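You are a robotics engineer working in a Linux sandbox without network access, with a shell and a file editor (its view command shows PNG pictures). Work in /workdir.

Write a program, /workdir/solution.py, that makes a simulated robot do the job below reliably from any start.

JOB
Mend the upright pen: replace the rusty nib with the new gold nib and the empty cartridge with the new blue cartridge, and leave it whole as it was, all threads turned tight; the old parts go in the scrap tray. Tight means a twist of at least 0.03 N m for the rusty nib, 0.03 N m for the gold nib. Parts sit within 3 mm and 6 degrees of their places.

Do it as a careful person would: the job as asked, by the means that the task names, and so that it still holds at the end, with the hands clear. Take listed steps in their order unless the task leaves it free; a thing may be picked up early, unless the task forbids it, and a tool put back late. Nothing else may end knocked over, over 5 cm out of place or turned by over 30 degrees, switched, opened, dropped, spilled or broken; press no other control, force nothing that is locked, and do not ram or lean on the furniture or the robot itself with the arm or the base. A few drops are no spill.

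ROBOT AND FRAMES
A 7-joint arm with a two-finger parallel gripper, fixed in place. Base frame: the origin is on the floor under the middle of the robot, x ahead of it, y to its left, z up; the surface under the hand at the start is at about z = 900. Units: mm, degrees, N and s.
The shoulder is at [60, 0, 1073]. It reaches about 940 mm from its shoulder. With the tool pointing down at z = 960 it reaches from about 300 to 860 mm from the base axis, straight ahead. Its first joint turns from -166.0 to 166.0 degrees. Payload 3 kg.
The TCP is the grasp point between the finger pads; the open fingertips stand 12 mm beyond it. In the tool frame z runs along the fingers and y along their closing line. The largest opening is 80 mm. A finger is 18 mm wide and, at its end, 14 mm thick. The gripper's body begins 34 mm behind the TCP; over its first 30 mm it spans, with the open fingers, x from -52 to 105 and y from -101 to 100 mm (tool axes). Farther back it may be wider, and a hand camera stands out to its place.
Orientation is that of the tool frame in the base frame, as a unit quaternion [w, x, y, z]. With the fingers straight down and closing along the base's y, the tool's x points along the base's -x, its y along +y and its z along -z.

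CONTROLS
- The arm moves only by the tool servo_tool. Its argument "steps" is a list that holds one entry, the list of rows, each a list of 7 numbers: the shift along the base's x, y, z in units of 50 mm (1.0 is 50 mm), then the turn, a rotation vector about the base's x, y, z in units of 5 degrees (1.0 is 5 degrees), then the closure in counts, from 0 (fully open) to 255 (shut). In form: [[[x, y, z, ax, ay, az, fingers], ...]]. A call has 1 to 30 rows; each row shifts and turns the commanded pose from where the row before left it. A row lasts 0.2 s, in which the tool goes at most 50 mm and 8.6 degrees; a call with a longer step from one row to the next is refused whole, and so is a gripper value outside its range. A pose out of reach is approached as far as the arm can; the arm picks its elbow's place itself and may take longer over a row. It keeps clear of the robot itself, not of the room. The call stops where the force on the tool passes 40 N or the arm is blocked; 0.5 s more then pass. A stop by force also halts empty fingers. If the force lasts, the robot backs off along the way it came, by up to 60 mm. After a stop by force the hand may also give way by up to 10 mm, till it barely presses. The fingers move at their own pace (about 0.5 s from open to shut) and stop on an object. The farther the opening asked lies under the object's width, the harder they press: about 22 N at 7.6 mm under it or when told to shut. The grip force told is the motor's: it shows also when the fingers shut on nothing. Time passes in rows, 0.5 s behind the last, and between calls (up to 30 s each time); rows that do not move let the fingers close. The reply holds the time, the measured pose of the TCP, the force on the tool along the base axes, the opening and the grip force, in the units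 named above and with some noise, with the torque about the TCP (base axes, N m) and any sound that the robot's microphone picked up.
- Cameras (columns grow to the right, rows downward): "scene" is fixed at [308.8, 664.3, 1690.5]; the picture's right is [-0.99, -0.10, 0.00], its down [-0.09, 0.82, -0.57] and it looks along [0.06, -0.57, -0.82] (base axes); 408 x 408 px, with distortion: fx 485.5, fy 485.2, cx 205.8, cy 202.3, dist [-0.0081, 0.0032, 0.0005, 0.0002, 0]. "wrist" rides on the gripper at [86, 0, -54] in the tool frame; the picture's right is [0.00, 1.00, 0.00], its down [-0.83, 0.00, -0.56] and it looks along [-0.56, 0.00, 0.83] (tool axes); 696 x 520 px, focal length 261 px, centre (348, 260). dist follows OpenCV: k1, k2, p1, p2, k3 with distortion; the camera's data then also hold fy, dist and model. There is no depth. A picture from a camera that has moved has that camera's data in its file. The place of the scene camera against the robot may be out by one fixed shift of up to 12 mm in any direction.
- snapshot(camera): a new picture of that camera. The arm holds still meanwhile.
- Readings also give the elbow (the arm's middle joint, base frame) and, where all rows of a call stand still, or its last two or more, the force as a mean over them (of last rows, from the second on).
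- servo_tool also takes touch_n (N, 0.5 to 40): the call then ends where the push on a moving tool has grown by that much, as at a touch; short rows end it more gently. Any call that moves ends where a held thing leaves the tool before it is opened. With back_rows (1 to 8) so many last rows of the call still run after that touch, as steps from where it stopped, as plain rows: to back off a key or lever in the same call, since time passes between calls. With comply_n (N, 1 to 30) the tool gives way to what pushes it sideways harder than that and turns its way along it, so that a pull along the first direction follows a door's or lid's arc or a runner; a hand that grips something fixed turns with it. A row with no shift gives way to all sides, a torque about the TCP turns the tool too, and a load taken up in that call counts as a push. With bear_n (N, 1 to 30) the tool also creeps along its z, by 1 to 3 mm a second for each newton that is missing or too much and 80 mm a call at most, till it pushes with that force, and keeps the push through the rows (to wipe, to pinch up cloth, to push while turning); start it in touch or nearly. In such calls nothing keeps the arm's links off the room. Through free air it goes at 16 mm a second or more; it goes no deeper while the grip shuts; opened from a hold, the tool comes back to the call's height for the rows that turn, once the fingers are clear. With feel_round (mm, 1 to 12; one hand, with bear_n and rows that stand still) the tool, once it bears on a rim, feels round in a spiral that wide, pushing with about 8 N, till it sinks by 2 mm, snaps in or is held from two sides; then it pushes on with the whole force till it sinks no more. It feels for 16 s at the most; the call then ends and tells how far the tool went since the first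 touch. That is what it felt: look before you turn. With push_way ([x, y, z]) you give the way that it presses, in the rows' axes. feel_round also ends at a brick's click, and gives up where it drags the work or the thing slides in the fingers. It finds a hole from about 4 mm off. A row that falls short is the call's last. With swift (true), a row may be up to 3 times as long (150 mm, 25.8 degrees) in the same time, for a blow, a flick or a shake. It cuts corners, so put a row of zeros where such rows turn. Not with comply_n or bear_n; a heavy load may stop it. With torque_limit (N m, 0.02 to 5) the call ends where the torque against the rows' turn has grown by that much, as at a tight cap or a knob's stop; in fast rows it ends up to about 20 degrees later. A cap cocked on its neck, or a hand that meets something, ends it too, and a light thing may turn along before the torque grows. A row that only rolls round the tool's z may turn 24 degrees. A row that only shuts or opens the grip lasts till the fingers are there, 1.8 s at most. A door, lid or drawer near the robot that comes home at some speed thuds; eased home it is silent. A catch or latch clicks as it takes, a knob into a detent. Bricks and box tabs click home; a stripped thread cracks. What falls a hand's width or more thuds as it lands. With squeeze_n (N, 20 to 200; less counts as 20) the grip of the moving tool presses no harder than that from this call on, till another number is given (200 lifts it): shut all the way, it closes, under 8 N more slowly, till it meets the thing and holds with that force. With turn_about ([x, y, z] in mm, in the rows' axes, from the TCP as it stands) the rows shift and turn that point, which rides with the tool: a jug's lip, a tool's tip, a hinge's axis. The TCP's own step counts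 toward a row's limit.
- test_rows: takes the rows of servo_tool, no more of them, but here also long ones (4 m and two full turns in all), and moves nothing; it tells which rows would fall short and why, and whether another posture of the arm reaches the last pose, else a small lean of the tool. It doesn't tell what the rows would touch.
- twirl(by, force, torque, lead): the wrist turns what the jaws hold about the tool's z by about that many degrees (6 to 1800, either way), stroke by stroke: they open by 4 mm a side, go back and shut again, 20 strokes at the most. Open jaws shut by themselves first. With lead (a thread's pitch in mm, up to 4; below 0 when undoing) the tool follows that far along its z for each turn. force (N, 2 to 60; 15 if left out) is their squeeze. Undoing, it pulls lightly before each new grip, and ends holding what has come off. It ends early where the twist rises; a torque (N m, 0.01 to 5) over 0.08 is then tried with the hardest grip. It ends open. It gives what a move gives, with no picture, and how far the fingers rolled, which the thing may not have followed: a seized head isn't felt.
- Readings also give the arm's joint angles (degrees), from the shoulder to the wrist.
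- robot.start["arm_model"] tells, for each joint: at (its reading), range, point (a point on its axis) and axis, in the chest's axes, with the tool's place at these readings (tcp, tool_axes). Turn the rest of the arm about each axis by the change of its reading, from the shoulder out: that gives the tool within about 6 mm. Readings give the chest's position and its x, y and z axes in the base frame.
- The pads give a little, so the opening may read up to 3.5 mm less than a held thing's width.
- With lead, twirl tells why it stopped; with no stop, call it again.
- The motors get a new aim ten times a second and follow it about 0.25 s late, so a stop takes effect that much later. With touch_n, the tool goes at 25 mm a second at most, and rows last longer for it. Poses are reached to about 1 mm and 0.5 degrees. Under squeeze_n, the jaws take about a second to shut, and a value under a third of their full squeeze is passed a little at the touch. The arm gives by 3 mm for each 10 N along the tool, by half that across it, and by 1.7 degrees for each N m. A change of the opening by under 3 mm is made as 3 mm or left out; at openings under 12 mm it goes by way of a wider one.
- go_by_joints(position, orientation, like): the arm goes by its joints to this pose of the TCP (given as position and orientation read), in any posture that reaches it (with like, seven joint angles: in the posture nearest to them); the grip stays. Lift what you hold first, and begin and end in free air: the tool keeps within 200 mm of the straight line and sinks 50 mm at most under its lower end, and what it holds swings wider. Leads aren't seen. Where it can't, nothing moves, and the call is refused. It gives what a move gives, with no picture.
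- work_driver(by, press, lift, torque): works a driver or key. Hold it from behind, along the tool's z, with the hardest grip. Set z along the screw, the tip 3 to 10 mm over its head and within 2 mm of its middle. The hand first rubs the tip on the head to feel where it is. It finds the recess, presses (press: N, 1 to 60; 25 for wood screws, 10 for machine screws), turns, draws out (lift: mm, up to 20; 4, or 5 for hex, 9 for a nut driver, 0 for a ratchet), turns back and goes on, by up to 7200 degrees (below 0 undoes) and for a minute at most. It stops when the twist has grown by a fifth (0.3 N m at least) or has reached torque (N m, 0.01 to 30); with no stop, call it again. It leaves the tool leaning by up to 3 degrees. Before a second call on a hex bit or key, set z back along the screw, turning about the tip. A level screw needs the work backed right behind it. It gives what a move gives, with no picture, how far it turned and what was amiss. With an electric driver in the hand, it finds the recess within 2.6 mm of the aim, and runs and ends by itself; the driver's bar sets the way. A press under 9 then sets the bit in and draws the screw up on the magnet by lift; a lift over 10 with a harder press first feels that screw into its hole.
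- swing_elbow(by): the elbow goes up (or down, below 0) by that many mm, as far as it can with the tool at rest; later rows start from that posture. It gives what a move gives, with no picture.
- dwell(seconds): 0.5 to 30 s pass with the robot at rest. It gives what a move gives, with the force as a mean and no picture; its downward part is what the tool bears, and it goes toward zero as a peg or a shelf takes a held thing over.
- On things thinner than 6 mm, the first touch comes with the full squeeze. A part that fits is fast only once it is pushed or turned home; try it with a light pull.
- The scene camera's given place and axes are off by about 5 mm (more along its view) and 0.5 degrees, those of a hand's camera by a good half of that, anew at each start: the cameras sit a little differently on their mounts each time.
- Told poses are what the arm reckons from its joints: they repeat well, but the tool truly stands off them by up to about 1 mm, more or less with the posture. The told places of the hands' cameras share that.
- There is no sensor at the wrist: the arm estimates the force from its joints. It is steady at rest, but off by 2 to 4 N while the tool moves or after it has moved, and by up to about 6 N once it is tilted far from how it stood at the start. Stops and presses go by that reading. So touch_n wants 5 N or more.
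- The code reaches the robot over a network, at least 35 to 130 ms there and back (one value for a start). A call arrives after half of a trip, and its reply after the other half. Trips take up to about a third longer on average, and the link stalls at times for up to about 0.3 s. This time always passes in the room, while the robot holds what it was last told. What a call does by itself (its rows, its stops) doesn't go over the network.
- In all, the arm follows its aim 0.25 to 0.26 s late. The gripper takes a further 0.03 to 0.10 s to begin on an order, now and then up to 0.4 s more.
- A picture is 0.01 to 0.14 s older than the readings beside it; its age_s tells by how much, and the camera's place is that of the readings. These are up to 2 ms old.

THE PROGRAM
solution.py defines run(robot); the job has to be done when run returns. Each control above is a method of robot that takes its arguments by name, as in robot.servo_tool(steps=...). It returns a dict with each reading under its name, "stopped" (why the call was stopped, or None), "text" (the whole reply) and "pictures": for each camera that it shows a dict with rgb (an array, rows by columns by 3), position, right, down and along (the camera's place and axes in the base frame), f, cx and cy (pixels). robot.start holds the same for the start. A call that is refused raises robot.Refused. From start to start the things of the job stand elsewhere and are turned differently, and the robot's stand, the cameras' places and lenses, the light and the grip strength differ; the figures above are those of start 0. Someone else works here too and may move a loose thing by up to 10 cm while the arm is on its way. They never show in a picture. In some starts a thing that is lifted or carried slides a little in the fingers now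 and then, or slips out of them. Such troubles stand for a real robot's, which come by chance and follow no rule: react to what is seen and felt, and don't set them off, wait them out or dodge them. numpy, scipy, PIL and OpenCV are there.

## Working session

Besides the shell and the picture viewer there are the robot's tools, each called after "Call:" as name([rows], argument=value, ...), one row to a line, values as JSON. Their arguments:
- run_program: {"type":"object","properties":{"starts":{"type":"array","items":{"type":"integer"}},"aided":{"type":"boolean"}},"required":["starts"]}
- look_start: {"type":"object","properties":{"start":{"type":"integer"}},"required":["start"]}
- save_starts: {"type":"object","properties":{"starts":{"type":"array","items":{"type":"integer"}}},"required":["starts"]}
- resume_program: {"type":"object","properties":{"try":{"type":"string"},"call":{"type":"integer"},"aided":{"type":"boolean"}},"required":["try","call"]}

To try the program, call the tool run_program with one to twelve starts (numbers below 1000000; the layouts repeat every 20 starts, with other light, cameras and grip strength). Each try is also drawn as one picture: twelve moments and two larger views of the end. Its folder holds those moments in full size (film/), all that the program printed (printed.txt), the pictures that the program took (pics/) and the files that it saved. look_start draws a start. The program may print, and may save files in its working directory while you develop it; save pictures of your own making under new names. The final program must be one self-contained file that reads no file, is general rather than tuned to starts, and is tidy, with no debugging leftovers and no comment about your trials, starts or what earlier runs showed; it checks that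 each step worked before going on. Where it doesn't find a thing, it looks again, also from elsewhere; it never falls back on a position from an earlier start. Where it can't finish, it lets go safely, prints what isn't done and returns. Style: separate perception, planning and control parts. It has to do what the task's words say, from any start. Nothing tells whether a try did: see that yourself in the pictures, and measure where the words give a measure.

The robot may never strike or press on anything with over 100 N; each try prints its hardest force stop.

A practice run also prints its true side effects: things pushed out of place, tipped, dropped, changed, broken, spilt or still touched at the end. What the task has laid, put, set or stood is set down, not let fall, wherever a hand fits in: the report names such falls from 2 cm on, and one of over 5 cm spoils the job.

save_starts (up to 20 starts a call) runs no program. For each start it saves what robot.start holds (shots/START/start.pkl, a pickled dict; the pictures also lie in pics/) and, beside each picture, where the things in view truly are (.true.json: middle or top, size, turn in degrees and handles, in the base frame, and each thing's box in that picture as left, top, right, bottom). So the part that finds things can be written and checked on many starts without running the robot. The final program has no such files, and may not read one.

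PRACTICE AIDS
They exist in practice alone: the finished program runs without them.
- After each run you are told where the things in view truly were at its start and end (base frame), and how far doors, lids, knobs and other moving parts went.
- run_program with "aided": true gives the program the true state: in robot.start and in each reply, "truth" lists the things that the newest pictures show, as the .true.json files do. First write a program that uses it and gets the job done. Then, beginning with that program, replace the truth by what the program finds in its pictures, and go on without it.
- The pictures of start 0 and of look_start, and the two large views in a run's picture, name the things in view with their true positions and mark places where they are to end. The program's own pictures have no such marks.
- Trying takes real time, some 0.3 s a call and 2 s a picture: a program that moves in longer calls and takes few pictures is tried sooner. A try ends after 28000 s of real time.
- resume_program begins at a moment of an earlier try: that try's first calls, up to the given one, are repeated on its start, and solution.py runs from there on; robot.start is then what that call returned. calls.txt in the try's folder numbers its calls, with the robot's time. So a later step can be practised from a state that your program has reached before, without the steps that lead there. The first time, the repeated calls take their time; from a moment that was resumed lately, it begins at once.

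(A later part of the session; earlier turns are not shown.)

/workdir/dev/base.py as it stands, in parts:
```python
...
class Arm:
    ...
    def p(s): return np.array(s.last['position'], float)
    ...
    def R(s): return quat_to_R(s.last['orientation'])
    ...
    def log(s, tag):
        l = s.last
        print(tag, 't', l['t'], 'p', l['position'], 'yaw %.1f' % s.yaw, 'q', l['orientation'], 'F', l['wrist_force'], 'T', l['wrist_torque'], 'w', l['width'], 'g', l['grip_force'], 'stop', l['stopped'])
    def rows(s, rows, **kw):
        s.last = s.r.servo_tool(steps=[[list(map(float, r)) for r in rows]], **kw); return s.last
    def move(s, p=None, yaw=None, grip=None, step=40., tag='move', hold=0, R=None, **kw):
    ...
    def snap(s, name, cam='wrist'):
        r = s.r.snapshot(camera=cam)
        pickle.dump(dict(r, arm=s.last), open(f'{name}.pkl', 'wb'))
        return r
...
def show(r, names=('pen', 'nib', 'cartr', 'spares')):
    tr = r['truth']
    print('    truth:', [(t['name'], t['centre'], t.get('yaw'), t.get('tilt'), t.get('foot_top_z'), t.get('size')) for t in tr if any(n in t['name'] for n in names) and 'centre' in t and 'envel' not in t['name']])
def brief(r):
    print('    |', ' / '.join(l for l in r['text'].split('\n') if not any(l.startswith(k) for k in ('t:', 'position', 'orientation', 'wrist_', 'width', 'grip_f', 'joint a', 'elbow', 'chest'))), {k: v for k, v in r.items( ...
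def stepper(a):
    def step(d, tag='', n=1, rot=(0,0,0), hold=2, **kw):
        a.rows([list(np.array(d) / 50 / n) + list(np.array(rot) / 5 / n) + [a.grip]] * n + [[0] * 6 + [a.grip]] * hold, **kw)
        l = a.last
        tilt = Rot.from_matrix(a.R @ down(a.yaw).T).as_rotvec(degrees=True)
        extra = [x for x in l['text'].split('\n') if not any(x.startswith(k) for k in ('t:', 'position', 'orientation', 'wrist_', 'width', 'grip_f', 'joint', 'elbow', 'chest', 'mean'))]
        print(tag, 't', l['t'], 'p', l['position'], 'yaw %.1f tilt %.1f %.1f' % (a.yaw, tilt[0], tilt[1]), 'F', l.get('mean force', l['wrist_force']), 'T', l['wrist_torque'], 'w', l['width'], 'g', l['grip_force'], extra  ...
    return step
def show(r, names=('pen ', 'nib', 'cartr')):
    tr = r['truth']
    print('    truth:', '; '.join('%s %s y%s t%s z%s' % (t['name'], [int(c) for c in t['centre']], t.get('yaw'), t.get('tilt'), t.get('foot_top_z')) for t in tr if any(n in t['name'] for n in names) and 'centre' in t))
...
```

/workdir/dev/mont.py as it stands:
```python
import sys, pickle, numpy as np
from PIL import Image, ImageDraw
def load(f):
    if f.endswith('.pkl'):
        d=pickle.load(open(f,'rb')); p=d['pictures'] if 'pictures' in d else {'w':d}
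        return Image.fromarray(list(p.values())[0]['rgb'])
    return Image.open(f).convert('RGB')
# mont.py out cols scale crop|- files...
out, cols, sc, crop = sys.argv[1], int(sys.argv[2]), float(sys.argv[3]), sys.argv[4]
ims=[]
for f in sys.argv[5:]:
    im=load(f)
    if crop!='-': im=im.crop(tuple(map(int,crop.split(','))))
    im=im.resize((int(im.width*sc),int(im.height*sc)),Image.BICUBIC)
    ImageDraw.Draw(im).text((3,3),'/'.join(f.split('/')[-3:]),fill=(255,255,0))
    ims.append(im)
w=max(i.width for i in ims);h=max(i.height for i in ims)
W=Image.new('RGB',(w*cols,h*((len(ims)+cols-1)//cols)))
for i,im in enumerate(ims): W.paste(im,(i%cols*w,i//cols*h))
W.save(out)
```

```bash
cd /workdir; grep -v -E '^(centre|ret)' runs/019_start0/printed.txt | cut -c1-210
```

```text
back t 302.4 p [420.8, 260.5, 1012.9] yaw 169.6 tilt -0.0 -0.3 F [0.11, -0.4, 7.52] T [0.0, -0.09, 0.06] w 12.2 g 22.3 
    truth: gold nib [420, 260, 1010] y79.0 t0 z[978.0, 1043.0]; pen barrel [420, 260, 943] y121.0 t0 z[906.0, 980.0]
lean t 304.1 p [419.3, 251.9, 1013.1] yaw 169.6 tilt 5.0 -1.5 F [-0.24, 1.03, 8.08] T [-0.02, 0.02, 0.08] w 12.2 g 21.9 
turn t 305.3 p [418.7, 251.9, 1013.2] yaw 146.7 tilt 5.1 -1.4 F [0.4, 1.5, 0.4] T [0.18, -0.15, 0.13] w 12.2 g 22.2 ['stopped in row 3: the torque grew by the amount asked; the commanded pose is now the measure
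    truth: gold nib [418, 252, 1011] y56.0 t5 z[977.0, 1044.0]; pen barrel [419, 258, 943] y120.0 t5 z[906.0, 981.0]
unlean t 306.6 p [420.6, 259.6, 1013.0] yaw 146.4 tilt 0.0 -0.3 F [-0.3, -0.1, 0.2] T [-0.08, -0.17, 0.06] w 12.2 g 21.4 
press t 312.9 p [420.0, 259.3, 1011.5] yaw 169.7 q [-0.002, 0.996, -0.09, -0.001] F [0.1, 0.0, 0.8] T [0.08, -0.04, 0.0] w 11.6 g 21.9 stop None
lean t 314.5 p [418.8, 251.3, 1011.7] yaw 169.8 tilt 5.7 -0.7 F [-0.36, 0.81, 0.16] T [0.04, -0.18, 0.07] w 11.6 g 22.0 
turn t 318.9 p [419.1, 251.6, 1011.5] yaw -60.2 tilt 5.9 -0.9 F [0.9, 1.51, 0.54] T [-0.01, -0.03, 0.06] w 11.6 g 22.2 
    truth: gold nib [417, 253, 1011] y-173.0 t5 z[978.0, 1044.0]; pen barrel [419, 258, 944] y101.0 t5 z[906.0, 982.0]
unlean t 320.2 p [420.0, 260.0, 1010.8] yaw -60.0 tilt 0.3 -0.0 F [-0.3, -0.3, 0.4] T [0.09, -0.23, 0.0] w 11.6 g 22.2 
press t 326.4 p [419.9, 259.7, 1011.1] yaw 169.9 q [-0.003, 0.996, -0.088, -0.001] F [-0.3, -0.2, 0.6] T [0.04, -0.22, 0.09] w 11.9 g 22.0 stop None
lean t 328.0 p [418.4, 251.8, 1011.0] yaw 170.1 tilt 5.7 -1.2 F [0.59, 1.16, 0.96] T [-0.04, -0.06, 0.01] w 11.9 g 21.8 
turn t 329.3 p [418.1, 252.4, 1011.1] yaw 136.2 tilt 5.6 -1.0 F [-1.2, 2.3, -0.4] T [-0.09, -0.28, 0.07] w 11.9 g 22.4 ['stopped in row 4: the torque grew by the amount asked; the commanded pose is now the meas
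    truth: gold nib [418, 252, 1010] y155.0 t5 z[977.0, 1043.0]; pen barrel [419, 258, 943] y104.0 t5 z[906.0, 981.0]
unlean t 330.6 p [420.3, 259.8, 1011.0] yaw 136.1 tilt 0.6 -0.3 F [-0.5, 0.4, 0.2] T [-0.07, -0.28, 0.03] w 11.6 g 22.3 
press t 336.9 p [420.0, 259.9, 1010.7] yaw 169.9 q [0.001, 0.996, -0.088, 0.001] F [-1.1, 0.0, 4.2] T [-0.02, -0.17, 0.01] w 11.9 g 21.6 stop None
lean t 338.4 p [418.8, 251.9, 1010.8] yaw 169.9 tilt 5.1 -1.0 F [-1.04, 0.59, 3.26] T [0.14, -0.2, 0.03] w 11.9 g 22.7 
turn t 339.4 p [419.0, 251.6, 1010.9] yaw 159.9 tilt 5.6 -1.0 F [-0.3, 0.8, 1.2] T [0.19, -0.19, 0.07] w 11.9 g 21.5 ['stopped in row 2: the torque grew by the amount asked; the commanded pose is now the measur
    truth: gold nib [419, 251, 1010] y143.0 t6 z[977.0, 1043.0]; pen barrel [420, 258, 943] y105.0 t6 z[906.0, 981.0]
unlean t 340.8 p [420.5, 259.7, 1010.8] yaw 159.8 tilt 0.0 0.0 F [-0.1, -0.7, 0.2] T [0.02, -0.2, 0.17] w 11.6 g 22.0 
press t 347.0 p [419.7, 259.8, 1009.9] yaw 170.2 q [-0.001, 0.996, -0.085, 0.002] F [0.7, -0.4, 2.7] T [0.07, 0.02, 0.04] w 11.9 g 22.0 stop None
lean t 348.6 p [418.1, 251.5, 1010.0] yaw 169.9 tilt 5.6 -1.2 F [0.83, 0.96, 2.46] T [-0.01, 0.0, 0.09] w 11.9 g 22.2 
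turn t 352.1 p [418.4, 252.0, 1009.5] yaw 27.3 tilt 5.3 -1.3 F [-0.5, 0.9, 0.4] T [0.04, -0.24, -0.13] w 11.9 g 22.3 ['stopped in row 11: the torque grew by the amount asked; the commanded pose is now the measu
    truth: gold nib [417, 252, 1009] y2.0 t6 z[976.0, 1043.0]; pen barrel [419, 258, 943] y114.0 t6 z[905.0, 981.0]
unlean t 353.4 p [420.0, 259.8, 1009.5] yaw 27.0 tilt 0.1 -0.6 F [0.3, -0.7, 0.8] T [0.09, -0.14, 0.01] w 11.9 g 22.3 
press t 359.7 p [419.3, 259.8, 1008.8] yaw 170.2 q [0.0, 0.996, -0.085, 0.002] F [0.0, -0.3, 0.3] T [0.14, -0.19, 0.11] w 12.2 g 22.0 stop None
lean t 361.3 p [418.8, 252.1, 1008.5] yaw 170.2 tilt 5.5 -0.8 F [0.68, -0.96, 0.6] T [0.03, -0.09, 0.07] w 12.2 g 21.9 
turn t 362.9 p [418.5, 252.5, 1008.3] yaw 112.5 tilt 5.5 -1.2 F [-0.6, -0.2, -0.1] T [0.06, -0.22, -0.04] w 11.9 g 22.2 ['stopped in row 6: the torque grew by the amount asked; the commanded pose is now the mea
    truth: gold nib [418, 252, 1009] y-54.0 t5 z[976.0, 1043.0]; pen barrel [419, 258, 943] y116.0 t5 z[906.0, 981.0]
unlean t 364.2 p [420.3, 260.2, 1008.4] yaw 112.6 tilt 0.1 -0.1 F [-0.4, 0.0, -0.5] T [-0.03, -0.19, 0.07] w 11.9 g 21.6 
press t 370.4 p [419.8, 260.0, 1008.6] yaw 169.9 q [0.002, 0.996, -0.088, -0.001] F [0.3, 0.8, 0.4] T [0.14, -0.11, 0.05] w 12.2 g 21.9 stop None
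```

```bash
cd /workdir; tail -2 runs/019_start0/calls.txt; cat dev/base.py > solution.py; cat >> solution.py <<'EOF'

def run(robot):
    a = Arm(robot); a.grip = 255; step = stepper(a)
    N = ('barrel','gold')
    for k, lean in enumerate((5.5, 5.5, 5.5, 5.5, 6.5, 7.5)):
        yaw = np.radians(a.yaw)
        u = np.array([-np.sin(yaw), np.cos(yaw), 0])      # closing line
        L = a.p[2] - 921
        rv = np.cross([0,0,1], u) * lean
        step(u * L*np.radians(lean), 'lean', n=3, rot=rv)
        ax = -a.R[:,2]
        for j in range(2):
            step([0,0,0], 'turn', n=8, rot=-ax*115); show(a.snap('s%d_%d' % (k+1,j)), N)
        step(-u * L*np.radians(lean), 'unlean', n=3, rot=-rv, hold=0)
        a.grip = 170; a.rows([[0]*6+[170]])
        a.rows([[0,0,0,0,0,23/5,170]]*10)
        a.move([420,260,1008.5], 170, tag='centre')
        a.grip = 255; a.rows([[0]*6+[255]])
EOF
```

```text
321 369.6 s servo_tool
322 370.4 s servo_tool
```

Call:
resume_program(try="019_start0", call=322, aided=true)

```text
start 0: the program ran to its end; ended at 453 s after 60 calls; force stops 0; side effects: pen nib is still touched; picture: runs/020_start0/film.png
truly, at the start (base frame, mm): blue cartridge middle [434.0, 422.0, 941.0], turned -104.0 degrees; gold nib middle [445.0, 466.0, 957.0], turned -104.0 degrees; pen cap middle [419.0, 260.0, 1017.0], turned -90.0 degrees; scrap tray top [420.0, 110.0, 904.0], turned -90.0 degrees; hot foil press lever middle [793.0, 23.0, 1222.0], turned to -0.0 degrees (shut 0.0, open 65.0); blank jotter middle [600.0, -35.0, 903.0], turned -91.0 degrees; hot foil press ram middle [805.0, 130.0, 1086.0], slid to -0.0 (shut 0.0, open 36.0); scrap tray middle [420.0, 110.0, 909.0], turned -90.0 degrees; hot foil press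 die middle [805.0, 130.0, 969.0], slid to -0.0 (shut 0.0, open 18.0); padded envelope middle [575.0, -195.0, 903.0], turned -88.0 degrees; padded envelope middle [675.0, -195.0, 903.0], turned -87.0 degrees; hot foil press table middle [798.0, 130.0, 921.0], slid to 0.0 (shut 0.0, open 130.0); pen barrel middle [420.0, 260.0, 943.0], turned -90.0 degrees; wax melter power switch middle [833.0, -197.0, 976.0], turned to -45.0 degrees (shut -45.0, open 45.0); blank jotter middle [600.0, 345.0, 903.0], turned -94.0 degrees; hot foil press power switch middle [820.0, 320.0, 986.0], turned to -45.0 degrees (shut -45.0, open 45.0)
truly, at the end (base frame, mm): gold nib middle [420.0, 260.0, 1008.0], turned 59.0 degrees; pen cap middle [482.0, 342.0, 908.0], turned 167.0 degrees; rusty nib middle [433.0, 82.0, 910.0], turned 63.0 degrees; empty cartridge middle [429.0, 130.0, 908.0], turned -89.0 degrees; scrap tray top [420.0, 110.0, 904.0], turned -90.0 degrees; pen barrel middle [420.0, 260.0, 943.0], turned 104.0 degrees; scrap tray middle [420.0, 110.0, 909.0], turned -90.0 degrees; spares block middle [434.0, 422.0, 915.0], turned -104.0 degrees; blank jotter middle [600.0, 345.0, 903.0], turned -94.0 degrees; maker bench drawer one middle [447.0, 235.0, 750.0], slid to 0.0 (shut 0.0, open 331.0); blank jotter middle [600.0, 450.0, 903.0], turned -87.0 degrees; blank jotter middle [600.0, -35.0, 903.0], turned -91.0 degrees; maker bench drawer two middle [447.0, 235.0, 604.0], slid to 0.0 (shut 0.0, open 331.0); hot foil press die middle [805.0, 130.0, 969.0], slid to -0.0 (shut 0.0, open 18.0); hot foil press table middle [798.0, 130.0, 921.0], slid to 0.0 (shut 0.0, open 130.0)
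truly, parts that move: hot foil press lever turns from 0 (shut) to 65 (open) degrees: -0 at the start, -0 to -0 on the way, -0 at the end; hot foil press ram slides from 0 (shut) to 36 (open) mm: -0 at the start, -0 to -0 on the way, -0 at the end; hot foil press die slides from 0 (shut) to 18 (open) mm: -0 at the start, -0 to -0 on the way, -0 at the end; hot foil press table slides from 0 (shut) to 130 (open) mm: 0 at the start, 0 to 0 on the way, 0 at the end; wax melter power switch turns from -45 (shut) to 45 (open) degrees: -45 at the start, -45 to -45 on the way, -45 at the end; hot foil press power switch turns from -45 (shut) to 45 (open) degrees: -45 at the start, -45 to -45 on the way, -45 at the end; maker bench drawer one slides from 0 (shut) to 331 (open) mm: 0 at the start, 0 to 0 on the way, 0 at the end; maker bench drawer two slides from 0 (shut) to 331 (open) mm: 0 at the start, 0 to 0 on the way, 0 at the end
.07, 0.02, -0.03] w 11.6 g 21.8 
turn t 415.8 p [418.7, 252.6, 1008.8] yaw 54.8 tilt 5.1 -1.2 F [0.97, 1.44, 0.97] T [0.09, -0.17, -0.01] w 11.9 g 22.3 
    truth: gold nib [417, 252, 1008] y-143.0 t6 z[974.0, 1041.0]; pen barrel [419, 258, 943] y-98.0 t6 z[906.0, 981.0]
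turn t 418.5 p [418.8, 252.4, 1008.5] yaw -60.2 tilt 5.0 -1.0 F [0.68, 1.07, -0.34] T [0.07, -0.22, -0.03] w 11.6 g 22.0 
    truth: gold nib [417, 253, 1008] y102.0 t5 z[975.0, 1041.0]; pen barrel [419, 258, 943] y147.0 t5 z[906.0, 981.0]
unlean t 419.8 p [419.6, 260.3, 1008.6] yaw -60.2 tilt -0.4 -0.2 F [0.8, -0.3, 0.3] T [0.0, -0.14, 0.08] w 11.6 g 21.5 
centre t 424.2 p [419.9, 260.1, 1008.9] yaw 169.8 q [-0.001, 0.996, -0.089, 0.0] F [0.9, -0.8, 0.0] T [0.07, -0.02, 0.15] w 26.7 g 0.1 stop None
lean t 427.2 p [418.6, 250.5, 1009.0] yaw 169.5 tilt 6.4 -0.9 F [0.7, 1.93, 1.14] T [0.14, 0.05, 0.17] w 11.6 g 21.3 
turn t 429.8 p [418.7, 250.7, 1009.0] yaw 54.7 tilt 6.1 -1.1 F [1.97, 2.42, 0.15] T [-0.01, -0.07, -0.01] w 11.6 g 21.7 
    truth: gold nib [418, 250, 1008] y-12.0 t7 z[975.0, 1041.0]; pen barrel [419, 258, 943] y32.0 t7 z[906.0, 981.0]
turn t 432.6 p [419.0, 250.9, 1008.7] yaw -60.4 tilt 6.4 -0.9 F [1.03, 1.31, 0.16] T [0.1, -0.07, 0.09] w 11.6 g 22.0 
    truth: gold nib [418, 252, 1008] y-127.0 t6 z[975.0, 1041.0]; pen barrel [419, 258, 943] y-82.0 t6 z[906.0, 981.0]
unlean t 433.9 p [420.2, 259.8, 1008.5] yaw -60.3 tilt -0.1 0.1 F [-0.4, -0.2, 1.2] T [0.0, -0.11, -0.08] w 11.6 g 22.1 
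centre t 438.3 p [420.2, 259.8, 1008.2] yaw 169.4 q [-0.001, 0.996, -0.092, 0.001] F [1.4, -1.1, -0.1] T [0.11, 0.11, 0.05] w 26.7 g 0.0 stop None
lean t 440.9 p [417.8, 249.2, 1008.4] yaw 169.7 tilt 7.6 -1.4 F [0.71, 3.82, 1.5] T [0.05, -0.04, 0.12] w 11.9 g 22.2 
turn t 443.5 p [418.4, 249.1, 1008.8] yaw 54.5 tilt 7.8 -1.3 F [1.4, 3.23, 0.04] T [0.17, 0.02, 0.06] w 12.2 g 22.1 
    truth: gold nib [418, 250, 1008] y137.0 t7 z[975.0, 1042.0]; pen barrel [420, 257, 944] y-179.0 t7 z[906.0, 982.0]
turn t 446.2 p [417.9, 250.1, 1008.7] yaw -60.7 tilt 7.8 -1.2 F [0.97, 4.36, 0.19] T [0.06, -0.09, 0.12] w 11.9 g 21.7 
    truth: gold nib [419, 247, 1008] y60.0 t8 z[974.0, 1041.0]; pen barrel [420, 257, 944] y105.0 t8 z[906.0, 982.0]
unlean t 447.5 p [420.1, 259.3, 1008.1] yaw -60.9 tilt 0.3 -0.0 F [0.9, -1.4, 0.7] T [0.11, -0.23, 0.09] w 11.9 g 22.4 
centre t 451.9 p [420.0, 260.4, 1009.0] yaw 169.4 q [-0.003, 0.996, -0.092, 0.001] F [-0.1, -0.2, 0.2] T [-0.04, -0.1, -0.04] w 27.1 g 0.0 stop None
```

```bash
cd /workdir; grep -v -E '^(centre|ret|unlean)' runs/020_start0/printed.txt | cut -c1-180
```

```text
lean t 372.0 p [418.0, 251.5, 1008.4] yaw 170.0 tilt 5.4 -1.2 F [0.2, 1.49, -0.63] T [0.1, -0.15, 0.0] w 12.2 g 22.3 
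turn t 374.6 p [418.5, 251.6, 1008.3] yaw 55.4 tilt 5.7 -1.0 F [-0.02, -0.31, 0.53] T [0.01, -0.09, 0.0] w 12.2 g 21.8 
    truth: gold nib [417, 251, 1009] y-169.0 t6 z[976.0, 1042.0]; pen barrel [419, 258, 943] y110.0 t6 z[906.0, 981.0]
turn t 377.4 p [418.6, 252.0, 1007.8] yaw -60.1 tilt 5.4 -1.4 F [0.63, -0.22, -0.09] T [0.09, -0.22, 0.16] w 12.2 g 22.2 
    truth: gold nib [417, 253, 1009] y76.0 t5 z[976.0, 1042.0]; pen barrel [419, 258, 943] y108.0 t5 z[906.0, 981.0]
lean t 385.9 p [418.5, 251.7, 1009.2] yaw 169.7 tilt 5.4 -0.8 F [-1.42, 0.56, 0.65] T [0.09, -0.17, 0.02] w 12.2 g 22.1 
turn t 388.5 p [418.6, 251.8, 1008.8] yaw 54.8 tilt 5.3 -0.8 F [0.2, -0.01, 0.85] T [-0.01, -0.08, 0.12] w 12.2 g 21.5 
    truth: gold nib [418, 251, 1008] y-39.0 t6 z[975.0, 1042.0]; pen barrel [419, 258, 943] y109.0 t6 z[906.0, 981.0]
turn t 391.2 p [418.1, 252.0, 1008.6] yaw -60.4 tilt 5.4 -1.2 F [0.73, 0.37, 0.3] T [0.04, -0.14, -0.02] w 12.2 g 22.1 
    truth: gold nib [417, 253, 1008] y-155.0 t5 z[975.0, 1041.0]; pen barrel [419, 258, 944] y105.0 t5 z[906.0, 981.0]
lean t 399.5 p [418.4, 251.3, 1008.9] yaw 169.5 tilt 5.6 -0.9 F [0.34, 1.06, 0.28] T [0.14, -0.1, 0.02] w 12.2 g 22.2 
turn t 402.1 p [418.5, 251.6, 1008.4] yaw 54.7 tilt 5.5 -0.9 F [-0.07, -0.18, 0.96] T [0.01, -0.22, 0.07] w 12.2 g 21.9 
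    truth: gold nib [417, 251, 1008] y90.0 t6 z[975.0, 1041.0]; pen barrel [419, 258, 943] y108.0 t6 z[906.0, 981.0]
turn t 404.8 p [419.0, 251.9, 1008.9] yaw -60.6 tilt 5.5 -1.0 F [-0.55, 0.36, 0.76] T [0.07, -0.26, 0.06] w 11.9 g 21.7 
    truth: gold nib [418, 253, 1009] y-26.0 t5 z[976.0, 1042.0]; pen barrel [419, 258, 944] y7.0 t5 z[906.0, 982.0]
lean t 413.2 p [418.3, 252.4, 1008.9] yaw 169.8 tilt 5.3 -1.1 F [0.46, 1.32, 0.44] T [-0.07, 0.02, -0.03] w 11.6 g 21.8 
turn t 415.8 p [418.7, 252.6, 1008.8] yaw 54.8 tilt 5.1 -1.2 F [0.97, 1.44, 0.97] T [0.09, -0.17, -0.01] w 11.9 g 22.3 
    truth: gold nib [417, 252, 1008] y-143.0 t6 z[974.0, 1041.0]; pen barrel [419, 258, 943] y-98.0 t6 z[906.0, 981.0]
turn t 418.5 p [418.8, 252.4, 1008.5] yaw -60.2 tilt 5.0 -1.0 F [0.68, 1.07, -0.34] T [0.07, -0.22, -0.03] w 11.6 g 22.0 
    truth: gold nib [417, 253, 1008] y102.0 t5 z[975.0, 1041.0]; pen barrel [419, 258, 943] y147.0 t5 z[906.0, 981.0]
lean t 427.2 p [418.6, 250.5, 1009.0] yaw 169.5 tilt 6.4 -0.9 F [0.7, 1.93, 1.14] T [0.14, 0.05, 0.17] w 11.6 g 21.3 
turn t 429.8 p [418.7, 250.7, 1009.0] yaw 54.7 tilt 6.1 -1.1 F [1.97, 2.42, 0.15] T [-0.01, -0.07, -0.01] w 11.6 g 21.7 
    truth: gold nib [418, 250, 1008] y-12.0 t7 z[975.0, 1041.0]; pen barrel [419, 258, 943] y32.0 t7 z[906.0, 981.0]
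turn t 432.6 p [419.0, 250.9, 1008.7] yaw -60.4 tilt 6.4 -0.9 F [1.03, 1.31, 0.16] T [0.1, -0.07, 0.09] w 11.6 g 22.0 
    truth: gold nib [418, 252, 1008] y-127.0 t6 z[975.0, 1041.0]; pen barrel [419, 258, 943] y-82.0 t6 z[906.0, 981.0]
lean t 440.9 p [417.8, 249.2, 1008.4] yaw 169.7 tilt 7.6 -1.4 F [0.71, 3.82, 1.5] T [0.05, -0.04, 0.12] w 11.9 g 22.2 
turn t 443.5 p [418.4, 249.1, 1008.8] yaw 54.5 tilt 7.8 -1.3 F [1.4, 3.23, 0.04] T [0.17, 0.02, 0.06] w 12.2 g 22.1 
    truth: gold nib [418, 250, 1008] y137.0 t7 z[975.0, 1042.0]; pen barrel [420, 257, 944] y-179.0 t7 z[906.0, 982.0]
turn t 446.2 p [417.9, 250.1, 1008.7] yaw -60.7 tilt 7.8 -1.2 F [0.97, 4.36, 0.19] T [0.06, -0.09, 0.12] w 11.9 g 21.7 
    truth: gold nib [419, 247, 1008] y60.0 t8 z[974.0, 1041.0]; pen barrel [420, 257, 944] y105.0 t8 z[906.0, 982.0]
```

```bash
cd /workdir; tail -1 runs/020_start0/calls.txt; cat dev/base.py > solution.py; cat >> solution.py <<'EOF'

def run(robot):
    a = Arm(robot); a.grip = 255; step = stepper(a)
    N = ('barrel','gold')
    for k, (lean, tq) in enumerate(((0, 0.04), (0, 0.04), (7.5, 0.04), (7.5, 0.06), (7.5, 0.08), (7.5, 0.15), (9, 0.15))):
        yaw = np.radians(a.yaw)
        u = np.array([-np.sin(yaw), np.cos(yaw), 0])      # closing line
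        L = a.p[2] - 921
        rv = np.cross([0,0,1], u) * lean
        step(u * L*np.radians(lean), 'lean', n=3, rot=rv)
        a.last = robot.twirl(by=80, force=60, torque=tq, lead=1.0); a.log('twirl %s %s' % (lean, tq)); brief(a.last); show(a.snap('s%d' % k), N)
        a.grip = 170
        a.move([420,260,1008.5], 170, tag='centre')
        a.grip = 255; a.rows([[0]*6+[255]])
EOF
```

```text
382 452.9 s servo_tool
```

Call:
resume_program(try="020_start0", call=382, aided=true)

```text
start 0: the program ran to its end; ended at 547 s after 35 calls; force stops 0; side effects: pen nib is still touched; picture: runs/021_start0/film.png
truly, at the start (base frame, mm): blue cartridge middle [434.0, 422.0, 941.0], turned -104.0 degrees; gold nib middle [445.0, 466.0, 957.0], turned -104.0 degrees; pen cap middle [419.0, 260.0, 1017.0], turned -90.0 degrees; scrap tray top [420.0, 110.0, 904.0], turned -90.0 degrees; hot foil press lever middle [793.0, 23.0, 1222.0], turned to -0.0 degrees (shut 0.0, open 65.0); blank jotter middle [600.0, -35.0, 903.0], turned -91.0 degrees; hot foil press ram middle [805.0, 130.0, 1086.0], slid to -0.0 (shut 0.0, open 36.0); scrap tray middle [420.0, 110.0, 909.0], turned -90.0 degrees; hot foil press die middle [805.0, 130.0, 969.0], slid to -0.0 (shut 0.0, open 18.0); padded envelope middle [575.0, -195.0, 903.0], turned -88.0 degrees; padded envelope middle [675.0, -195.0, 903.0], turned -87.0 degrees; hot foil press table middle [798.0, 130.0, 921.0], slid to 0.0 (shut 0.0, open 130.0); pen barrel middle [420.0, 260.0, 943.0], turned -90.0 degrees; wax melter power switch middle [833.0, -197.0, 976.0], turned to -45.0 degrees (shut -45.0, open 45.0); blank jotter middle [600.0, 345.0, 903.0], turned -94.0 degrees; hot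 foil press power switch middle [820.0, 320.0, 986.0], turned to -45.0 degrees (shut -45.0, open 45.0)
truly, at the end (base frame, mm): gold nib middle [420.0, 260.0, 1008.0], turned 19.0 degrees; pen cap middle [482.0, 342.0, 908.0], turned 167.0 degrees; rusty nib middle [433.0, 82.0, 910.0], turned 63.0 degrees; empty cartridge middle [429.0, 130.0, 908.0], turned -89.0 degrees; scrap tray top [420.0, 110.0, 904.0], turned -90.0 degrees; pen barrel middle [420.0, 260.0, 943.0], turned 64.0 degrees; scrap tray middle [420.0, 110.0, 909.0], turned -90.0 degrees; spares block middle [434.0, 422.0, 915.0], turned -104.0 degrees; blank jotter middle [600.0, 345.0, 903.0], turned -94.0 degrees; maker bench drawer one middle [447.0, 235.0, 750.0], slid to 0.0 (shut 0.0, open 331.0); blank jotter middle [600.0, 450.0, 903.0], turned -87.0 degrees; blank jotter middle [600.0, -35.0, 903.0], turned -91.0 degrees; maker bench drawer two middle [447.0, 235.0, 604.0], slid to 0.0 (shut 0.0, open 331.0); hot foil press die middle [805.0, 130.0, 969.0], slid to -0.0 (shut 0.0, open 18.0); hot foil press table middle [798.0, 130.0, 921.0], slid to 0.0 (shut 0.0, open 130.0)
truly, parts that move: hot foil press lever turns from 0 (shut) to 65 (open) degrees: -0 at the start, -0 to -0 on the way, -0 at the end; hot foil press ram slides from 0 (shut) to 36 (open) mm: -0 at the start, -0 to -0 on the way, -0 at the end; hot foil press die slides from 0 (shut) to 18 (open) mm: -0 at the start, -0 to -0 on the way, -0 at the end; hot foil press table slides from 0 (shut) to 130 (open) mm: 0 at the start, 0 to 0 on the way, 0 at the end; wax melter power switch turns from -45 (shut) to 45 (open) degrees: -45 at the start, -45 to -45 on the way, -45 at the end; hot foil press power switch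 turns from -45 (shut) to 45 (open) degrees: -45 at the start, -45 to -45 on the way, -45 at the end; maker bench drawer one slides from 0 (shut) to 331 (open) mm: 0 at the start, 0 to 0 on the way, 0 at the end; maker bench drawer two slides from 0 (shut) to 331 (open) mm: 0 at the start, 0 to 0 on the way, 0 at the end
0.66] / fingers rolled: 2.0 / strokes: 2 / stopped: the twist at the wrist rose to the torque asked for {'mean force': [-0.08, 0.72, 0.66], 'fingers rolled': 2.0, 'strokes': 2}
    truth: gold nib [417, 254, 1008] y-116.0 t4 z[975.0, 1041.0]; pen barrel [419, 258, 943] y-72.0 t4 z[906.0, 981.0]
centre t 507.0 p [420.0, 259.6, 1008.6] yaw 169.8 q [-0.001, 0.996, -0.089, 0.001] F [-0.2, -0.6, 0.6] T [0.12, -0.21, 0.1] w 27.1 g 0.1 stop None
lean t 509.6 p [418.0, 248.6, 1008.8] yaw 169.9 tilt 7.5 -1.6 F [2.23, 3.59, 0.37] T [0.03, 0.03, 0.01] w 11.9 g 22.7 
twirl 7.5 0.08 t 516.8 p [420.3, 249.8, 1009.2] yaw 89.5 q [0.055, -0.703, 0.708, 0.038] F [-0.6, 0.2, 0.5] T [-0.01, -0.13, 0.19] w 19.8 g 0.1 stop None
    | mean force: [-0.57, 0.63, 0.47] / fingers rolled: 80.0 / strokes: 2 {'mean force': [-0.57, 0.63, 0.47], 'fingers rolled': 80.0, 'strokes': 2}
    truth: gold nib [420, 260, 1008] y162.0 t0 z[975.0, 1040.0]; pen barrel [420, 260, 943] y-153.0 t0 z[906.0, 980.0]
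centre t 519.8 p [420.5, 259.7, 1007.6] yaw 170.4 q [0.002, 0.996, -0.084, 0.0] F [0.2, 0.3, 0.0] T [-0.01, -0.18, 0.05] w 26.7 g 0.1 stop None
lean t 522.4 p [418.6, 249.3, 1007.8] yaw 170.2 tilt 7.3 -1.3 F [-0.53, 2.65, 0.04] T [0.09, -0.04, 0.05] w 12.2 g 21.9 
twirl 7.5 0.15 t 530.3 p [420.0, 250.3, 1008.4] yaw 90.0 q [-0.054, 0.706, -0.705, -0.037] F [0.1, 0.5, 0.1] T [-0.03, -0.05, 0.05] w 20.1 g 0.0 stop None
    | mean force: [0.05, 0.58, 0.09] / fingers rolled: 80.0 / strokes: 2 {'mean force': [0.05, 0.58, 0.09], 'fingers rolled': 80.0, 'strokes': 2}
    truth: gold nib [420, 260, 1008] y79.0 t0 z[975.0, 1040.0]; pen barrel [420, 260, 943] y124.0 t0 z[906.0, 980.0]
centre t 533.2 p [420.2, 260.6, 1007.8] yaw 170.4 q [0.002, 0.996, -0.084, -0.002] F [0.6, -1.2, 1.0] T [0.03, -0.11, -0.04] w 26.1 g 0.0 stop None
lean t 535.9 p [418.1, 247.9, 1008.0] yaw 170.1 tilt 8.9 -1.8 F [1.77, 4.56, 0.66] T [0.14, -0.01, 0.04] w 12.2 g 21.8 
twirl 9 0.15 t 543.2 p [419.7, 250.5, 1008.5] yaw 89.7 q [0.061, -0.704, 0.706, 0.046] F [-0.4, 1.2, -0.5] T [-0.15, -0.13, 0.07] w 20.8 g 0.1 stop None
    | mean force: [-0.45, 1.3, -0.63] / fingers rolled: 80.0 / strokes: 2 {'mean force': [-0.45, 1.3, -0.63], 'fingers rolled': 80.0, 'strokes': 2}
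    truth: gold nib [420, 260, 1008] y19.0 t0 z[975.0, 1040.0]; pen barrel [420, 260, 943] y64.0 t0 z[906.0, 980.0]
centre t 546.2 p [419.7, 260.2, 1008.7] yaw 170.2 q [0.001, 0.996, -0.085, -0.001] F [-0.4, -0.3, -0.1] T [-0.08, -0.1, 0.11] w 26.7 g 0.0 stop None
```

```bash
cd /workdir; grep -v -E '^(centre|ret|unlean)' runs/021_start0/printed.txt | cut -c1-330
```

```text
lean t 454.5 p [419.8, 260.4, 1009.0] yaw 169.6 tilt 0.3 -0.1 F [-0.08, 0.01, 0.08] T [-0.08, -0.09, -0.02] w 11.6 g 22.2 
twirl 0 0.04 t 461.2 p [419.3, 260.1, 1008.9] yaw 89.4 q [0.002, -0.703, 0.711, 0.001] F [-0.3, -0.7, 0.5] T [0.16, -0.11, 0.14] w 19.5 g 0.0 stop None
    | mean force: [-0.36, -0.63, 0.69] / fingers rolled: 80.0 / strokes: 2 {'mean force': [-0.36, -0.63, 0.69], 'fingers rolled': 80.0, 'strokes': 2}
    truth: gold nib [420, 260, 1008] y-21.0 t0 z[975.0, 1040.0]; pen barrel [420, 260, 943] y23.0 t0 z[906.0, 980.0]
lean t 466.7 p [420.8, 260.2, 1008.6] yaw 170.1 tilt -0.2 -0.2 F [0.29, -0.25, 0.48] T [-0.05, -0.06, 0.06] w 11.9 g 22.0 
twirl 0 0.04 t 473.3 p [420.8, 259.8, 1008.6] yaw 89.9 q [-0.001, -0.707, 0.708, -0.001] F [0.8, 0.6, 0.5] T [-0.13, 0.04, 0.07] w 20.1 g 0.0 stop None
    | mean force: [0.89, 0.28, 0.45] / fingers rolled: 80.0 / strokes: 2 {'mean force': [0.89, 0.28, 0.45], 'fingers rolled': 80.0, 'strokes': 2}
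    truth: gold nib [420, 260, 1008] y-101.0 t0 z[975.0, 1040.0]; pen barrel [420, 260, 943] y-57.0 t0 z[906.0, 980.0]
lean t 478.8 p [417.6, 249.3, 1008.9] yaw 169.9 tilt 7.4 -1.5 F [1.13, 2.4, -0.2] T [0.12, 0.0, 0.06] w 12.2 g 22.0 
twirl 7.5 0.04 t 490.4 p [417.5, 250.0, 1009.6] yaw 166.2 q [-0.063, 0.991, -0.119, -0.001] F [-0.1, 0.6, 0.9] T [-0.05, -0.13, 0.09] w 21.1 g 0.2 stop the twist at the wrist rose to the torque asked for
    | mean force: [-0.11, 0.74, 0.93] / fingers rolled: 2.0 / strokes: 2 / stopped: the twist at the wrist rose to the torque asked for {'mean force': [-0.11, 0.74, 0.93], 'fingers rolled': 2.0, 'strokes': 2}
    truth: gold nib [419, 254, 1008] y-110.0 t4 z[975.0, 1041.0]; pen barrel [420, 259, 943] y-68.0 t4 z[906.0, 981.0]
lean t 494.1 p [417.9, 249.0, 1008.3] yaw 170.0 tilt 7.3 -1.6 F [0.56, 2.06, 1.3] T [-0.03, -0.1, 0.09] w 12.2 g 22.0 
twirl 7.5 0.06 t 505.9 p [418.8, 249.6, 1009.1] yaw 161.7 q [-0.063, 0.985, -0.158, 0.001] F [-0.2, 0.7, 0.6] T [-0.13, -0.14, 0.11] w 20.1 g 0.1 stop the twist at the wrist rose to the torque asked for
    | mean force: [-0.08, 0.72, 0.66] / fingers rolled: 2.0 / strokes: 2 / stopped: the twist at the wrist rose to the torque asked for {'mean force': [-0.08, 0.72, 0.66], 'fingers rolled': 2.0, 'strokes': 2}
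    truth: gold nib [417, 254, 1008] y-116.0 t4 z[975.0, 1041.0]; pen barrel [419, 258, 943] y-72.0 t4 z[906.0, 981.0]
lean t 509.6 p [418.0, 248.6, 1008.8] yaw 169.9 tilt 7.5 -1.6 F [2.23, 3.59, 0.37] T [0.03, 0.03, 0.01] w 11.9 g 22.7 
twirl 7.5 0.08 t 516.8 p [420.3, 249.8, 1009.2] yaw 89.5 q [0.055, -0.703, 0.708, 0.038] F [-0.6, 0.2, 0.5] T [-0.01, -0.13, 0.19] w 19.8 g 0.1 stop None
    | mean force: [-0.57, 0.63, 0.47] / fingers rolled: 80.0 / strokes: 2 {'mean force': [-0.57, 0.63, 0.47], 'fingers rolled': 80.0, 'strokes': 2}
    truth: gold nib [420, 260, 1008] y162.0 t0 z[975.0, 1040.0]; pen barrel [420, 260, 943] y-153.0 t0 z[906.0, 980.0]
lean t 522.4 p [418.6, 249.3, 1007.8] yaw 170.2 tilt 7.3 -1.3 F [-0.53, 2.65, 0.04] T [0.09, -0.04, 0.05] w 12.2 g 21.9 
twirl 7.5 0.15 t 530.3 p [420.0, 250.3, 1008.4] yaw 90.0 q [-0.054, 0.706, -0.705, -0.037] F [0.1, 0.5, 0.1] T [-0.03, -0.05, 0.05] w 20.1 g 0.0 stop None
    | mean force: [0.05, 0.58, 0.09] / fingers rolled: 80.0 / strokes: 2 {'mean force': [0.05, 0.58, 0.09], 'fingers rolled': 80.0, 'strokes': 2}
    truth: gold nib [420, 260, 1008] y79.0 t0 z[975.0, 1040.0]; pen barrel [420, 260, 943] y124.0 t0 z[906.0, 980.0]
lean t 535.9 p [418.1, 247.9, 1008.0] yaw 170.1 tilt 8.9 -1.8 F [1.77, 4.56, 0.66] T [0.14, -0.01, 0.04] w 12.2 g 21.8 
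twirl 9 0.15 t 543.2 p [419.7, 250.5, 1008.5] yaw 89.7 q [0.061, -0.704, 0.706, 0.046] F [-0.4, 1.2, -0.5] T [-0.15, -0.13, 0.07] w 20.8 g 0.1 stop None
    | mean force: [-0.45, 1.3, -0.63] / fingers rolled: 80.0 / strokes: 2 {'mean force': [-0.45, 1.3, -0.63], 'fingers rolled': 80.0, 'strokes': 2}
    truth: gold nib [420, 260, 1008] y19.0 t0 z[975.0, 1040.0]; pen barrel [420, 260, 943] y64.0 t0 z[906.0, 980.0]
```

```bash
cd /workdir; cat dev/base.py > solution.py; cat >> solution.py <<'EOF'

def run(robot):
    a = Arm(robot); a.grip = 255; step = stepper(a)
    N = ('barrel','cap')
    step([0,0,0], 'rest'); show(a.snap('s'), N)
    L = a.p[2] - 921
    for u in ([0,1,0],[0,-1,0],[1,0,0],[-1,0,0]):
        u = np.array(u, float); tot = 0
        for lean in (3,2,1.5):
            step(u * L*np.radians(lean), 'lean', n=2, rot=np.cross([0,0,1], u) * lean); tot += lean
        show(a.snap('s'), N)
        step(-u * L*np.radians(tot), 'back', n=3, rot=-np.cross([0,0,1], u) * tot)
    show(a.snap('s'), N)
EOF
```

```text
(no output)
```

Call:
resume_program(try="002_start0", call=18, aided=true)

```text
start 0: the program ran to its end; ended at 50 s after 23 calls; force stops 0; side effects: pen cap is still touched; picture: runs/022_start0/film.png
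truly, at the start (base frame, mm): blue cartridge middle [434.0, 422.0, 941.0], turned -104.0 degrees; gold nib middle [445.0, 466.0, 957.0], turned -104.0 degrees; pen cap middle [419.0, 260.0, 1017.0], turned -90.0 degrees; scrap tray top [420.0, 110.0, 904.0], turned -90.0 degrees; hot foil press lever middle [793.0, 23.0, 1222.0], turned to -0.0 degrees (shut 0.0, open 65.0); blank jotter middle [600.0, -35.0, 903.0], turned -91.0 degrees; hot foil press ram middle [805.0, 130.0, 1086.0], slid to -0.0 (shut 0.0, open 36.0); scrap tray middle [420.0, 110.0, 909.0], turned -90.0 degrees; hot foil press die middle [805.0, 130.0, 969.0], slid to -0.0 (shut 0.0, open 18.0); padded envelope middle [575.0, -195.0, 903.0], turned -88.0 degrees; padded envelope middle [675.0, -195.0, 903.0], turned -87.0 degrees; hot foil press table middle [798.0, 130.0, 921.0], slid to 0.0 (shut 0.0, open 130.0); pen barrel middle [420.0, 260.0, 943.0], turned -90.0 degrees; wax melter power switch middle [833.0, -197.0, 976.0], turned to -45.0 degrees (shut -45.0, open 45.0); blank jotter middle [600.0, 345.0, 903.0], turned -94.0 degrees; hot foil press power switch middle [820.0, 320.0, 986.0], turned to -45.0 degrees (shut -45.0, open 45.0)
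truly, at the end (base frame, mm): blue cartridge middle [434.0, 422.0, 941.0], turned -104.0 degrees; gold nib middle [445.0, 466.0, 957.0], turned -104.0 degrees; pen cap middle [419.0, 260.0, 1017.0], turned -91.0 degrees; scrap tray top [420.0, 110.0, 904.0], turned -90.0 degrees; pen barrel middle [420.0, 260.0, 943.0], turned -91.0 degrees; scrap tray middle [420.0, 110.0, 909.0], turned -90.0 degrees; spares block middle [434.0, 422.0, 915.0], turned -104.0 degrees; blank jotter middle [600.0, 345.0, 903.0], turned -94.0 degrees; maker bench drawer one middle [447.0, 235.0, 750.0], slid to 0.0 (shut 0.0, open 331.0); blank jotter middle [600.0, 450.0, 903.0], turned -87.0 degrees; blank jotter middle [600.0, -35.0, 903.0], turned -91.0 degrees; hot foil press die middle [805.0, 130.0, 969.0], slid to -0.0 (shut 0.0, open 18.0); hot foil press table middle [798.0, 130.0, 921.0], slid to 0.0 (shut 0.0, open 130.0); maker bench drawer two middle [447.0, 235.0, 604.0], slid to 0.0 (shut 0.0, open 331.0)
truly, parts that move: hot foil press lever turns from 0 (shut) to 65 (open) degrees: -0 at the start, -0 to -0 on the way, -0 at the end; hot foil press ram slides from 0 (shut) to 36 (open) mm: -0 at the start, -0 to -0 on the way, -0 at the end; hot foil press die slides from 0 (shut) to 18 (open) mm: -0 at the start, -0 to -0 on the way, -0 at the end; hot foil press table slides from 0 (shut) to 130 (open) mm: 0 at the start, 0 to 0 on the way, 0 at the end; wax melter power switch turns from -45 (shut) to 45 (open) degrees: -45 at the start, -45 to -45 on the way, -45 at the end; hot foil press power switch turns from -45 (shut) to 45 (open) degrees: -45 at the start, -45 to -45 on the way, -45 at the end; maker bench drawer one slides from 0 (shut) to 331 (open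) mm: 0 at the start, 0 to 0 on the way, 0 at the end; maker bench drawer two slides from 0 (shut) to 331 (open) mm: 0 at the start, 0 to 0 on the way, 0 at the end
06.0, 980.0]
lean t 27.0 p [420.6, 266.3, 1030.3] yaw -0.0 tilt -2.9 0.0 F [-0.25, -2.08, 1.05] T [0.07, -0.14, -0.06] w 17.2 g 21.8 
lean t 28.4 p [420.4, 267.5, 1030.3] yaw -0.1 tilt -4.4 -0.1 F [0.11, -8.2, 1.28] T [0.31, -0.09, 0.04] w 17.2 g 21.9 
lean t 29.9 p [421.1, 268.4, 1030.4] yaw -0.2 tilt -6.0 0.1 F [0.39, -15.07, 3.52] T [0.35, -0.07, 0.07] w 17.2 g 21.8 
    truth: pen cap [419, 267, 1018] y-91.0 t5 z[980.0, 1056.0]; pen barrel [420, 262, 944] y-91.0 t4 z[906.0, 981.0]
back t 31.6 p [420.9, 260.9, 1030.0] yaw 0.1 tilt -0.2 0.1 F [0.52, -0.44, 1.34] T [-0.13, 0.07, 0.06] w 17.2 g 21.9 
lean t 33.0 p [420.7, 254.9, 1030.1] yaw 0.1 tilt 2.9 -0.1 F [0.55, -0.29, 1.33] T [0.03, 0.0, 0.11] w 17.2 g 22.6 
lean t 34.4 p [420.7, 252.7, 1030.2] yaw 0.2 tilt 4.6 -0.1 F [-0.02, 4.29, 0.79] T [-0.14, -0.02, 0.05] w 17.2 g 22.1 
lean t 35.8 p [420.7, 252.3, 1030.6] yaw 0.4 tilt 5.7 -0.1 F [0.57, 8.33, 0.09] T [-0.16, -0.04, 0.18] w 17.2 g 22.0 
    truth: pen cap [419, 253, 1018] y-90.0 t4 z[980.0, 1055.0]; pen barrel [420, 259, 944] y-90.0 t4 z[906.0, 981.0]
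back t 37.5 p [420.9, 260.6, 1030.1] yaw -0.0 tilt 0.0 -0.1 F [-0.27, -1.26, 0.73] T [0.12, -0.24, 0.15] w 17.2 g 22.2 
lean t 38.9 p [426.0, 261.4, 1029.9] yaw 0.0 tilt -0.3 2.9 F [-1.06, -0.06, 0.17] T [-0.18, -0.13, 0.07] w 17.2 g 21.8 
lean t 40.3 p [427.4, 261.1, 1030.4] yaw 0.2 tilt -0.2 4.7 F [-8.03, -0.38, 0.62] T [-0.14, -0.36, 0.14] w 17.2 g 21.8 
lean t 41.7 p [428.5, 260.9, 1030.6] yaw 0.5 tilt -0.1 6.4 F [-14.09, -0.38, 3.27] T [-0.14, -0.36, 0.13] w 17.2 g 22.2 
    truth: pen cap [426, 261, 1018] y-90.0 t5 z[980.0, 1056.0]; pen barrel [421, 260, 944] y-90.0 t4 z[906.0, 981.0]
back t 43.4 p [420.7, 260.3, 1029.9] yaw -0.0 tilt 0.1 0.2 F [-1.08, -0.45, 1.34] T [0.08, -0.08, 0.03] w 17.2 g 22.1 
lean t 44.8 p [414.7, 260.5, 1030.1] yaw 0.0 tilt 0.1 -2.9 F [0.11, -0.81, 1.2] T [0.21, 0.08, 0.13] w 17.2 g 22.7 
lean t 46.2 p [413.2, 260.6, 1030.5] yaw -0.1 tilt -0.0 -4.7 F [8.35, -1.01, 0.58] T [0.24, 0.18, 0.09] w 17.2 g 21.8 
lean t 47.6 p [412.6, 260.6, 1030.7] yaw 0.1 tilt 0.1 -6.2 F [14.38, -1.54, -0.49] T [0.09, 0.32, -0.01] w 17.2 g 21.7 
    truth: pen cap [412, 261, 1018] y-91.0 t5 z[980.0, 1056.0]; pen barrel [418, 260, 944] y-91.0 t4 z[907.0, 982.0]
back t 49.4 p [420.9, 260.5, 1030.1] yaw 0.2 tilt 0.1 0.0 F [0.39, -0.68, 0.08] T [-0.1, -0.36, 0.0] w 17.2 g 21.9 
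    truth: pen cap [419, 260, 1017] y-91.0 t0 z[980.0, 1054.0]; pen barrel [420, 260, 943] y-91.0 t0 z[906.0, 980.0]
```

```bash
cd /workdir; cat runs/022_start0/printed.txt | cut -c1-150 | head -12
```

```text
rest t 25.5 p [420.3, 261.2, 1029.9] yaw 0.1 tilt -0.1 -0.0 F [0.83, -0.41, 2.13] T [0.0, -0.02, 0.15] w 17.2 g 22.2 
    truth: pen cap [419, 261, 1017] y-90.0 t0 z[980.0, 1054.0]; pen barrel [420, 260, 943] y-90.0 t0 z[906.0, 980.0]
lean t 27.0 p [420.6, 266.3, 1030.3] yaw -0.0 tilt -2.9 0.0 F [-0.25, -2.08, 1.05] T [0.07, -0.14, -0.06] w 17.2 g 21.8 
lean t 28.4 p [420.4, 267.5, 1030.3] yaw -0.1 tilt -4.4 -0.1 F [0.11, -8.2, 1.28] T [0.31, -0.09, 0.04] w 17.2 g 21.9 
lean t 29.9 p [421.1, 268.4, 1030.4] yaw -0.2 tilt -6.0 0.1 F [0.39, -15.07, 3.52] T [0.35, -0.07, 0.07] w 17.2 g 21.8 
    truth: pen cap [419, 267, 1018] y-91.0 t5 z[980.0, 1056.0]; pen barrel [420, 262, 944] y-91.0 t4 z[906.0, 981.0]
back t 31.6 p [420.9, 260.9, 1030.0] yaw 0.1 tilt -0.2 0.1 F [0.52, -0.44, 1.34] T [-0.13, 0.07, 0.06] w 17.2 g 21.9 
lean t 33.0 p [420.7, 254.9, 1030.1] yaw 0.1 tilt 2.9 -0.1 F [0.55, -0.29, 1.33] T [0.03, 0.0, 0.11] w 17.2 g 22.6 
lean t 34.4 p [420.7, 252.7, 1030.2] yaw 0.2 tilt 4.6 -0.1 F [-0.02, 4.29, 0.79] T [-0.14, -0.02, 0.05] w 17.2 g 22.1 
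lean t 35.8 p [420.7, 252.3, 1030.6] yaw 0.4 tilt 5.7 -0.1 F [0.57, 8.33, 0.09] T [-0.16, -0.04, 0.18] w 17.2 g 22.0 
    truth: pen cap [419, 253, 1018] y-90.0 t4 z[980.0, 1055.0]; pen barrel [420, 259, 944] y-90.0 t4 z[906.0, 981.0]
back t 37.5 p [420.9, 260.6, 1030.1] yaw -0.0 tilt 0.0 -0.1 F [-0.27, -1.26, 0.73] T [0.12, -0.24, 0.15] w 17.2 g 22.2 
```

```bash
cd /workdir; cat > dev/lay.py <<'EOF'
import json, pickle, numpy as np
for s in range(20):
    T={}
    for c in ('scene','wrist'):
        d=json.load(open(f'shots/{s}/pics/000_{c}.true.json'))
        for t in (d if isinstance(d,list) else d.get('things',d)):
            T.setdefault(t['name'],t) if 'centre' in t else None
    st=pickle.load(open(f'shots/{s}/start.pkl','rb'))
    f=lambda n: (T[n]['centre'][:2], T[n].get('yaw')) if n in T else None
    pen=np.array(T['pen barrel']['centre'][:2])
    d=lambda n: int(np.linalg.norm(np.array(T[n]['centre'][:2])-pen)) if n in T else -1
    print(s,'pen',f('pen barrel'),'cap',f('pen cap')[1],'blk',f('spares block'),'dnib',d('gold nib'),'dblk',d('spares block'),'tray',f('scrap tray'),d('scrap tray'),'tcp',[int(v) for v in st['position']], 'sh', st['chest position'])
EOF
python dev/lay.py; python - <<'EOF'
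import json
d=json.load(open('/workdir/shots/0/pics/000_scene.true.json'))
print(str(d)[:1500])
EOF
```

```text
0 pen ([420.0, 260.0], -90.0) cap -90.0 blk None dnib 207 dblk -1 tray ([420.0, 110.0], -90.0) 150 tcp [559, 13, 1184] sh [-0.1, 0.1, 1073.0]
{'time_s': 0.0, 'things': [{'name': 'blue cartridge', 'centre': [434.0, 422.0, 941.0], 'size': [7.0, 7.0, 72.0], 'yaw': -104.0, 'tilt': 0, 'foot_top_z': [905.0, 977.0], 'box': [142, 328, 150, 343]}, {'name': 'gold nib', 'centre': [445.0, 466.0, 957.0], 'size': [13.0, 13.0, 65.0], 'yaw': -104.0, 'tilt': 0, 'foot_top_z': [925.0, 990.0], 'box': [129, 355, 139, 371]}, {'name': 'pen cap', 'centre': [419.0, 260.0, 1017.0], 'size': [17.0, 20.0, 74.0], 'yaw': -90.0, 'tilt': 0, 'foot_top_z': [980.0, 1054.0], 'box': [160, 210, 174, 242]}, {'name': 'scrap tray', 'top': [420.0, 110.0, 904.0], 'size': [122.0, 92.0], 'yaw': -90.0}, {'name': 'hot foil press lever', 'centre': [793.0, 23.0, 1222.0], 'handles': [[777.0, 23.0, 1266.0]], 'moves': 'turns', 'axis': [0.0, -1.0, 0.0], 'pivot': [830.0, 23.0, 1120.0], 'now': -0.0, 'shut_open': [0.0, 65.0]}, {'name': 'blank jotter', 'centre': [600.0, -35.0, 903.0], 'size': [90.0, 125.0, 7.0], 'yaw': -91.0, 'tilt': 0, 'foot_top_z': [900.0, 907.0], 'box': [77, 115, 142, 153]}, {'name': 'hot foil press ram', 'centre': [805.0, 130.0, 1086.0], 'moves': 'slides', 'axis': [0.0, 0.0, -1.0], 'now': -0.0, 'shut_open': [0.0, 36.0]}, {'name': 'scrap tray', 'centre': [420.0, 110.0, 909.0], 'size': [130.0, 100.0, 18.0], 'yaw': -90.0, 'tilt': 0, 'foot_top_z': [900.0, 918.0], 'box': [153, 162, 211, 223]}, {'name': 'hot foil press die', 'centre': [805.0, 130.0, 969.0], 'moves': 'slides', 'axis': [0.0, 0.0, 1.0], 'now': -0.0, 'shut_open': [0.0, 18.0], 'box': [-2, 140, 3Traceback (most recent call last):
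  File "/workdir/dev/lay.py", line 10, in <module>
    pen=np.array(T['pen barrel']['centre'][:2])
                 ~^^^^^^^^^^^^^^
KeyError: 'pen barrel'
```

```bash
cd /workdir; python dev/mont.py /tmp/m.png 5 0.8 - $(for i in $(seq 0 19); do echo shots/$i/pics/000_scene.png; done); cd runs/018_start0; python ../../dev/mont.py /tmp/m2.png 2 4 270,310,440,420 c5.pkl g1.pkl c4.pkl g3.pkl
```

```text
(no output)
```

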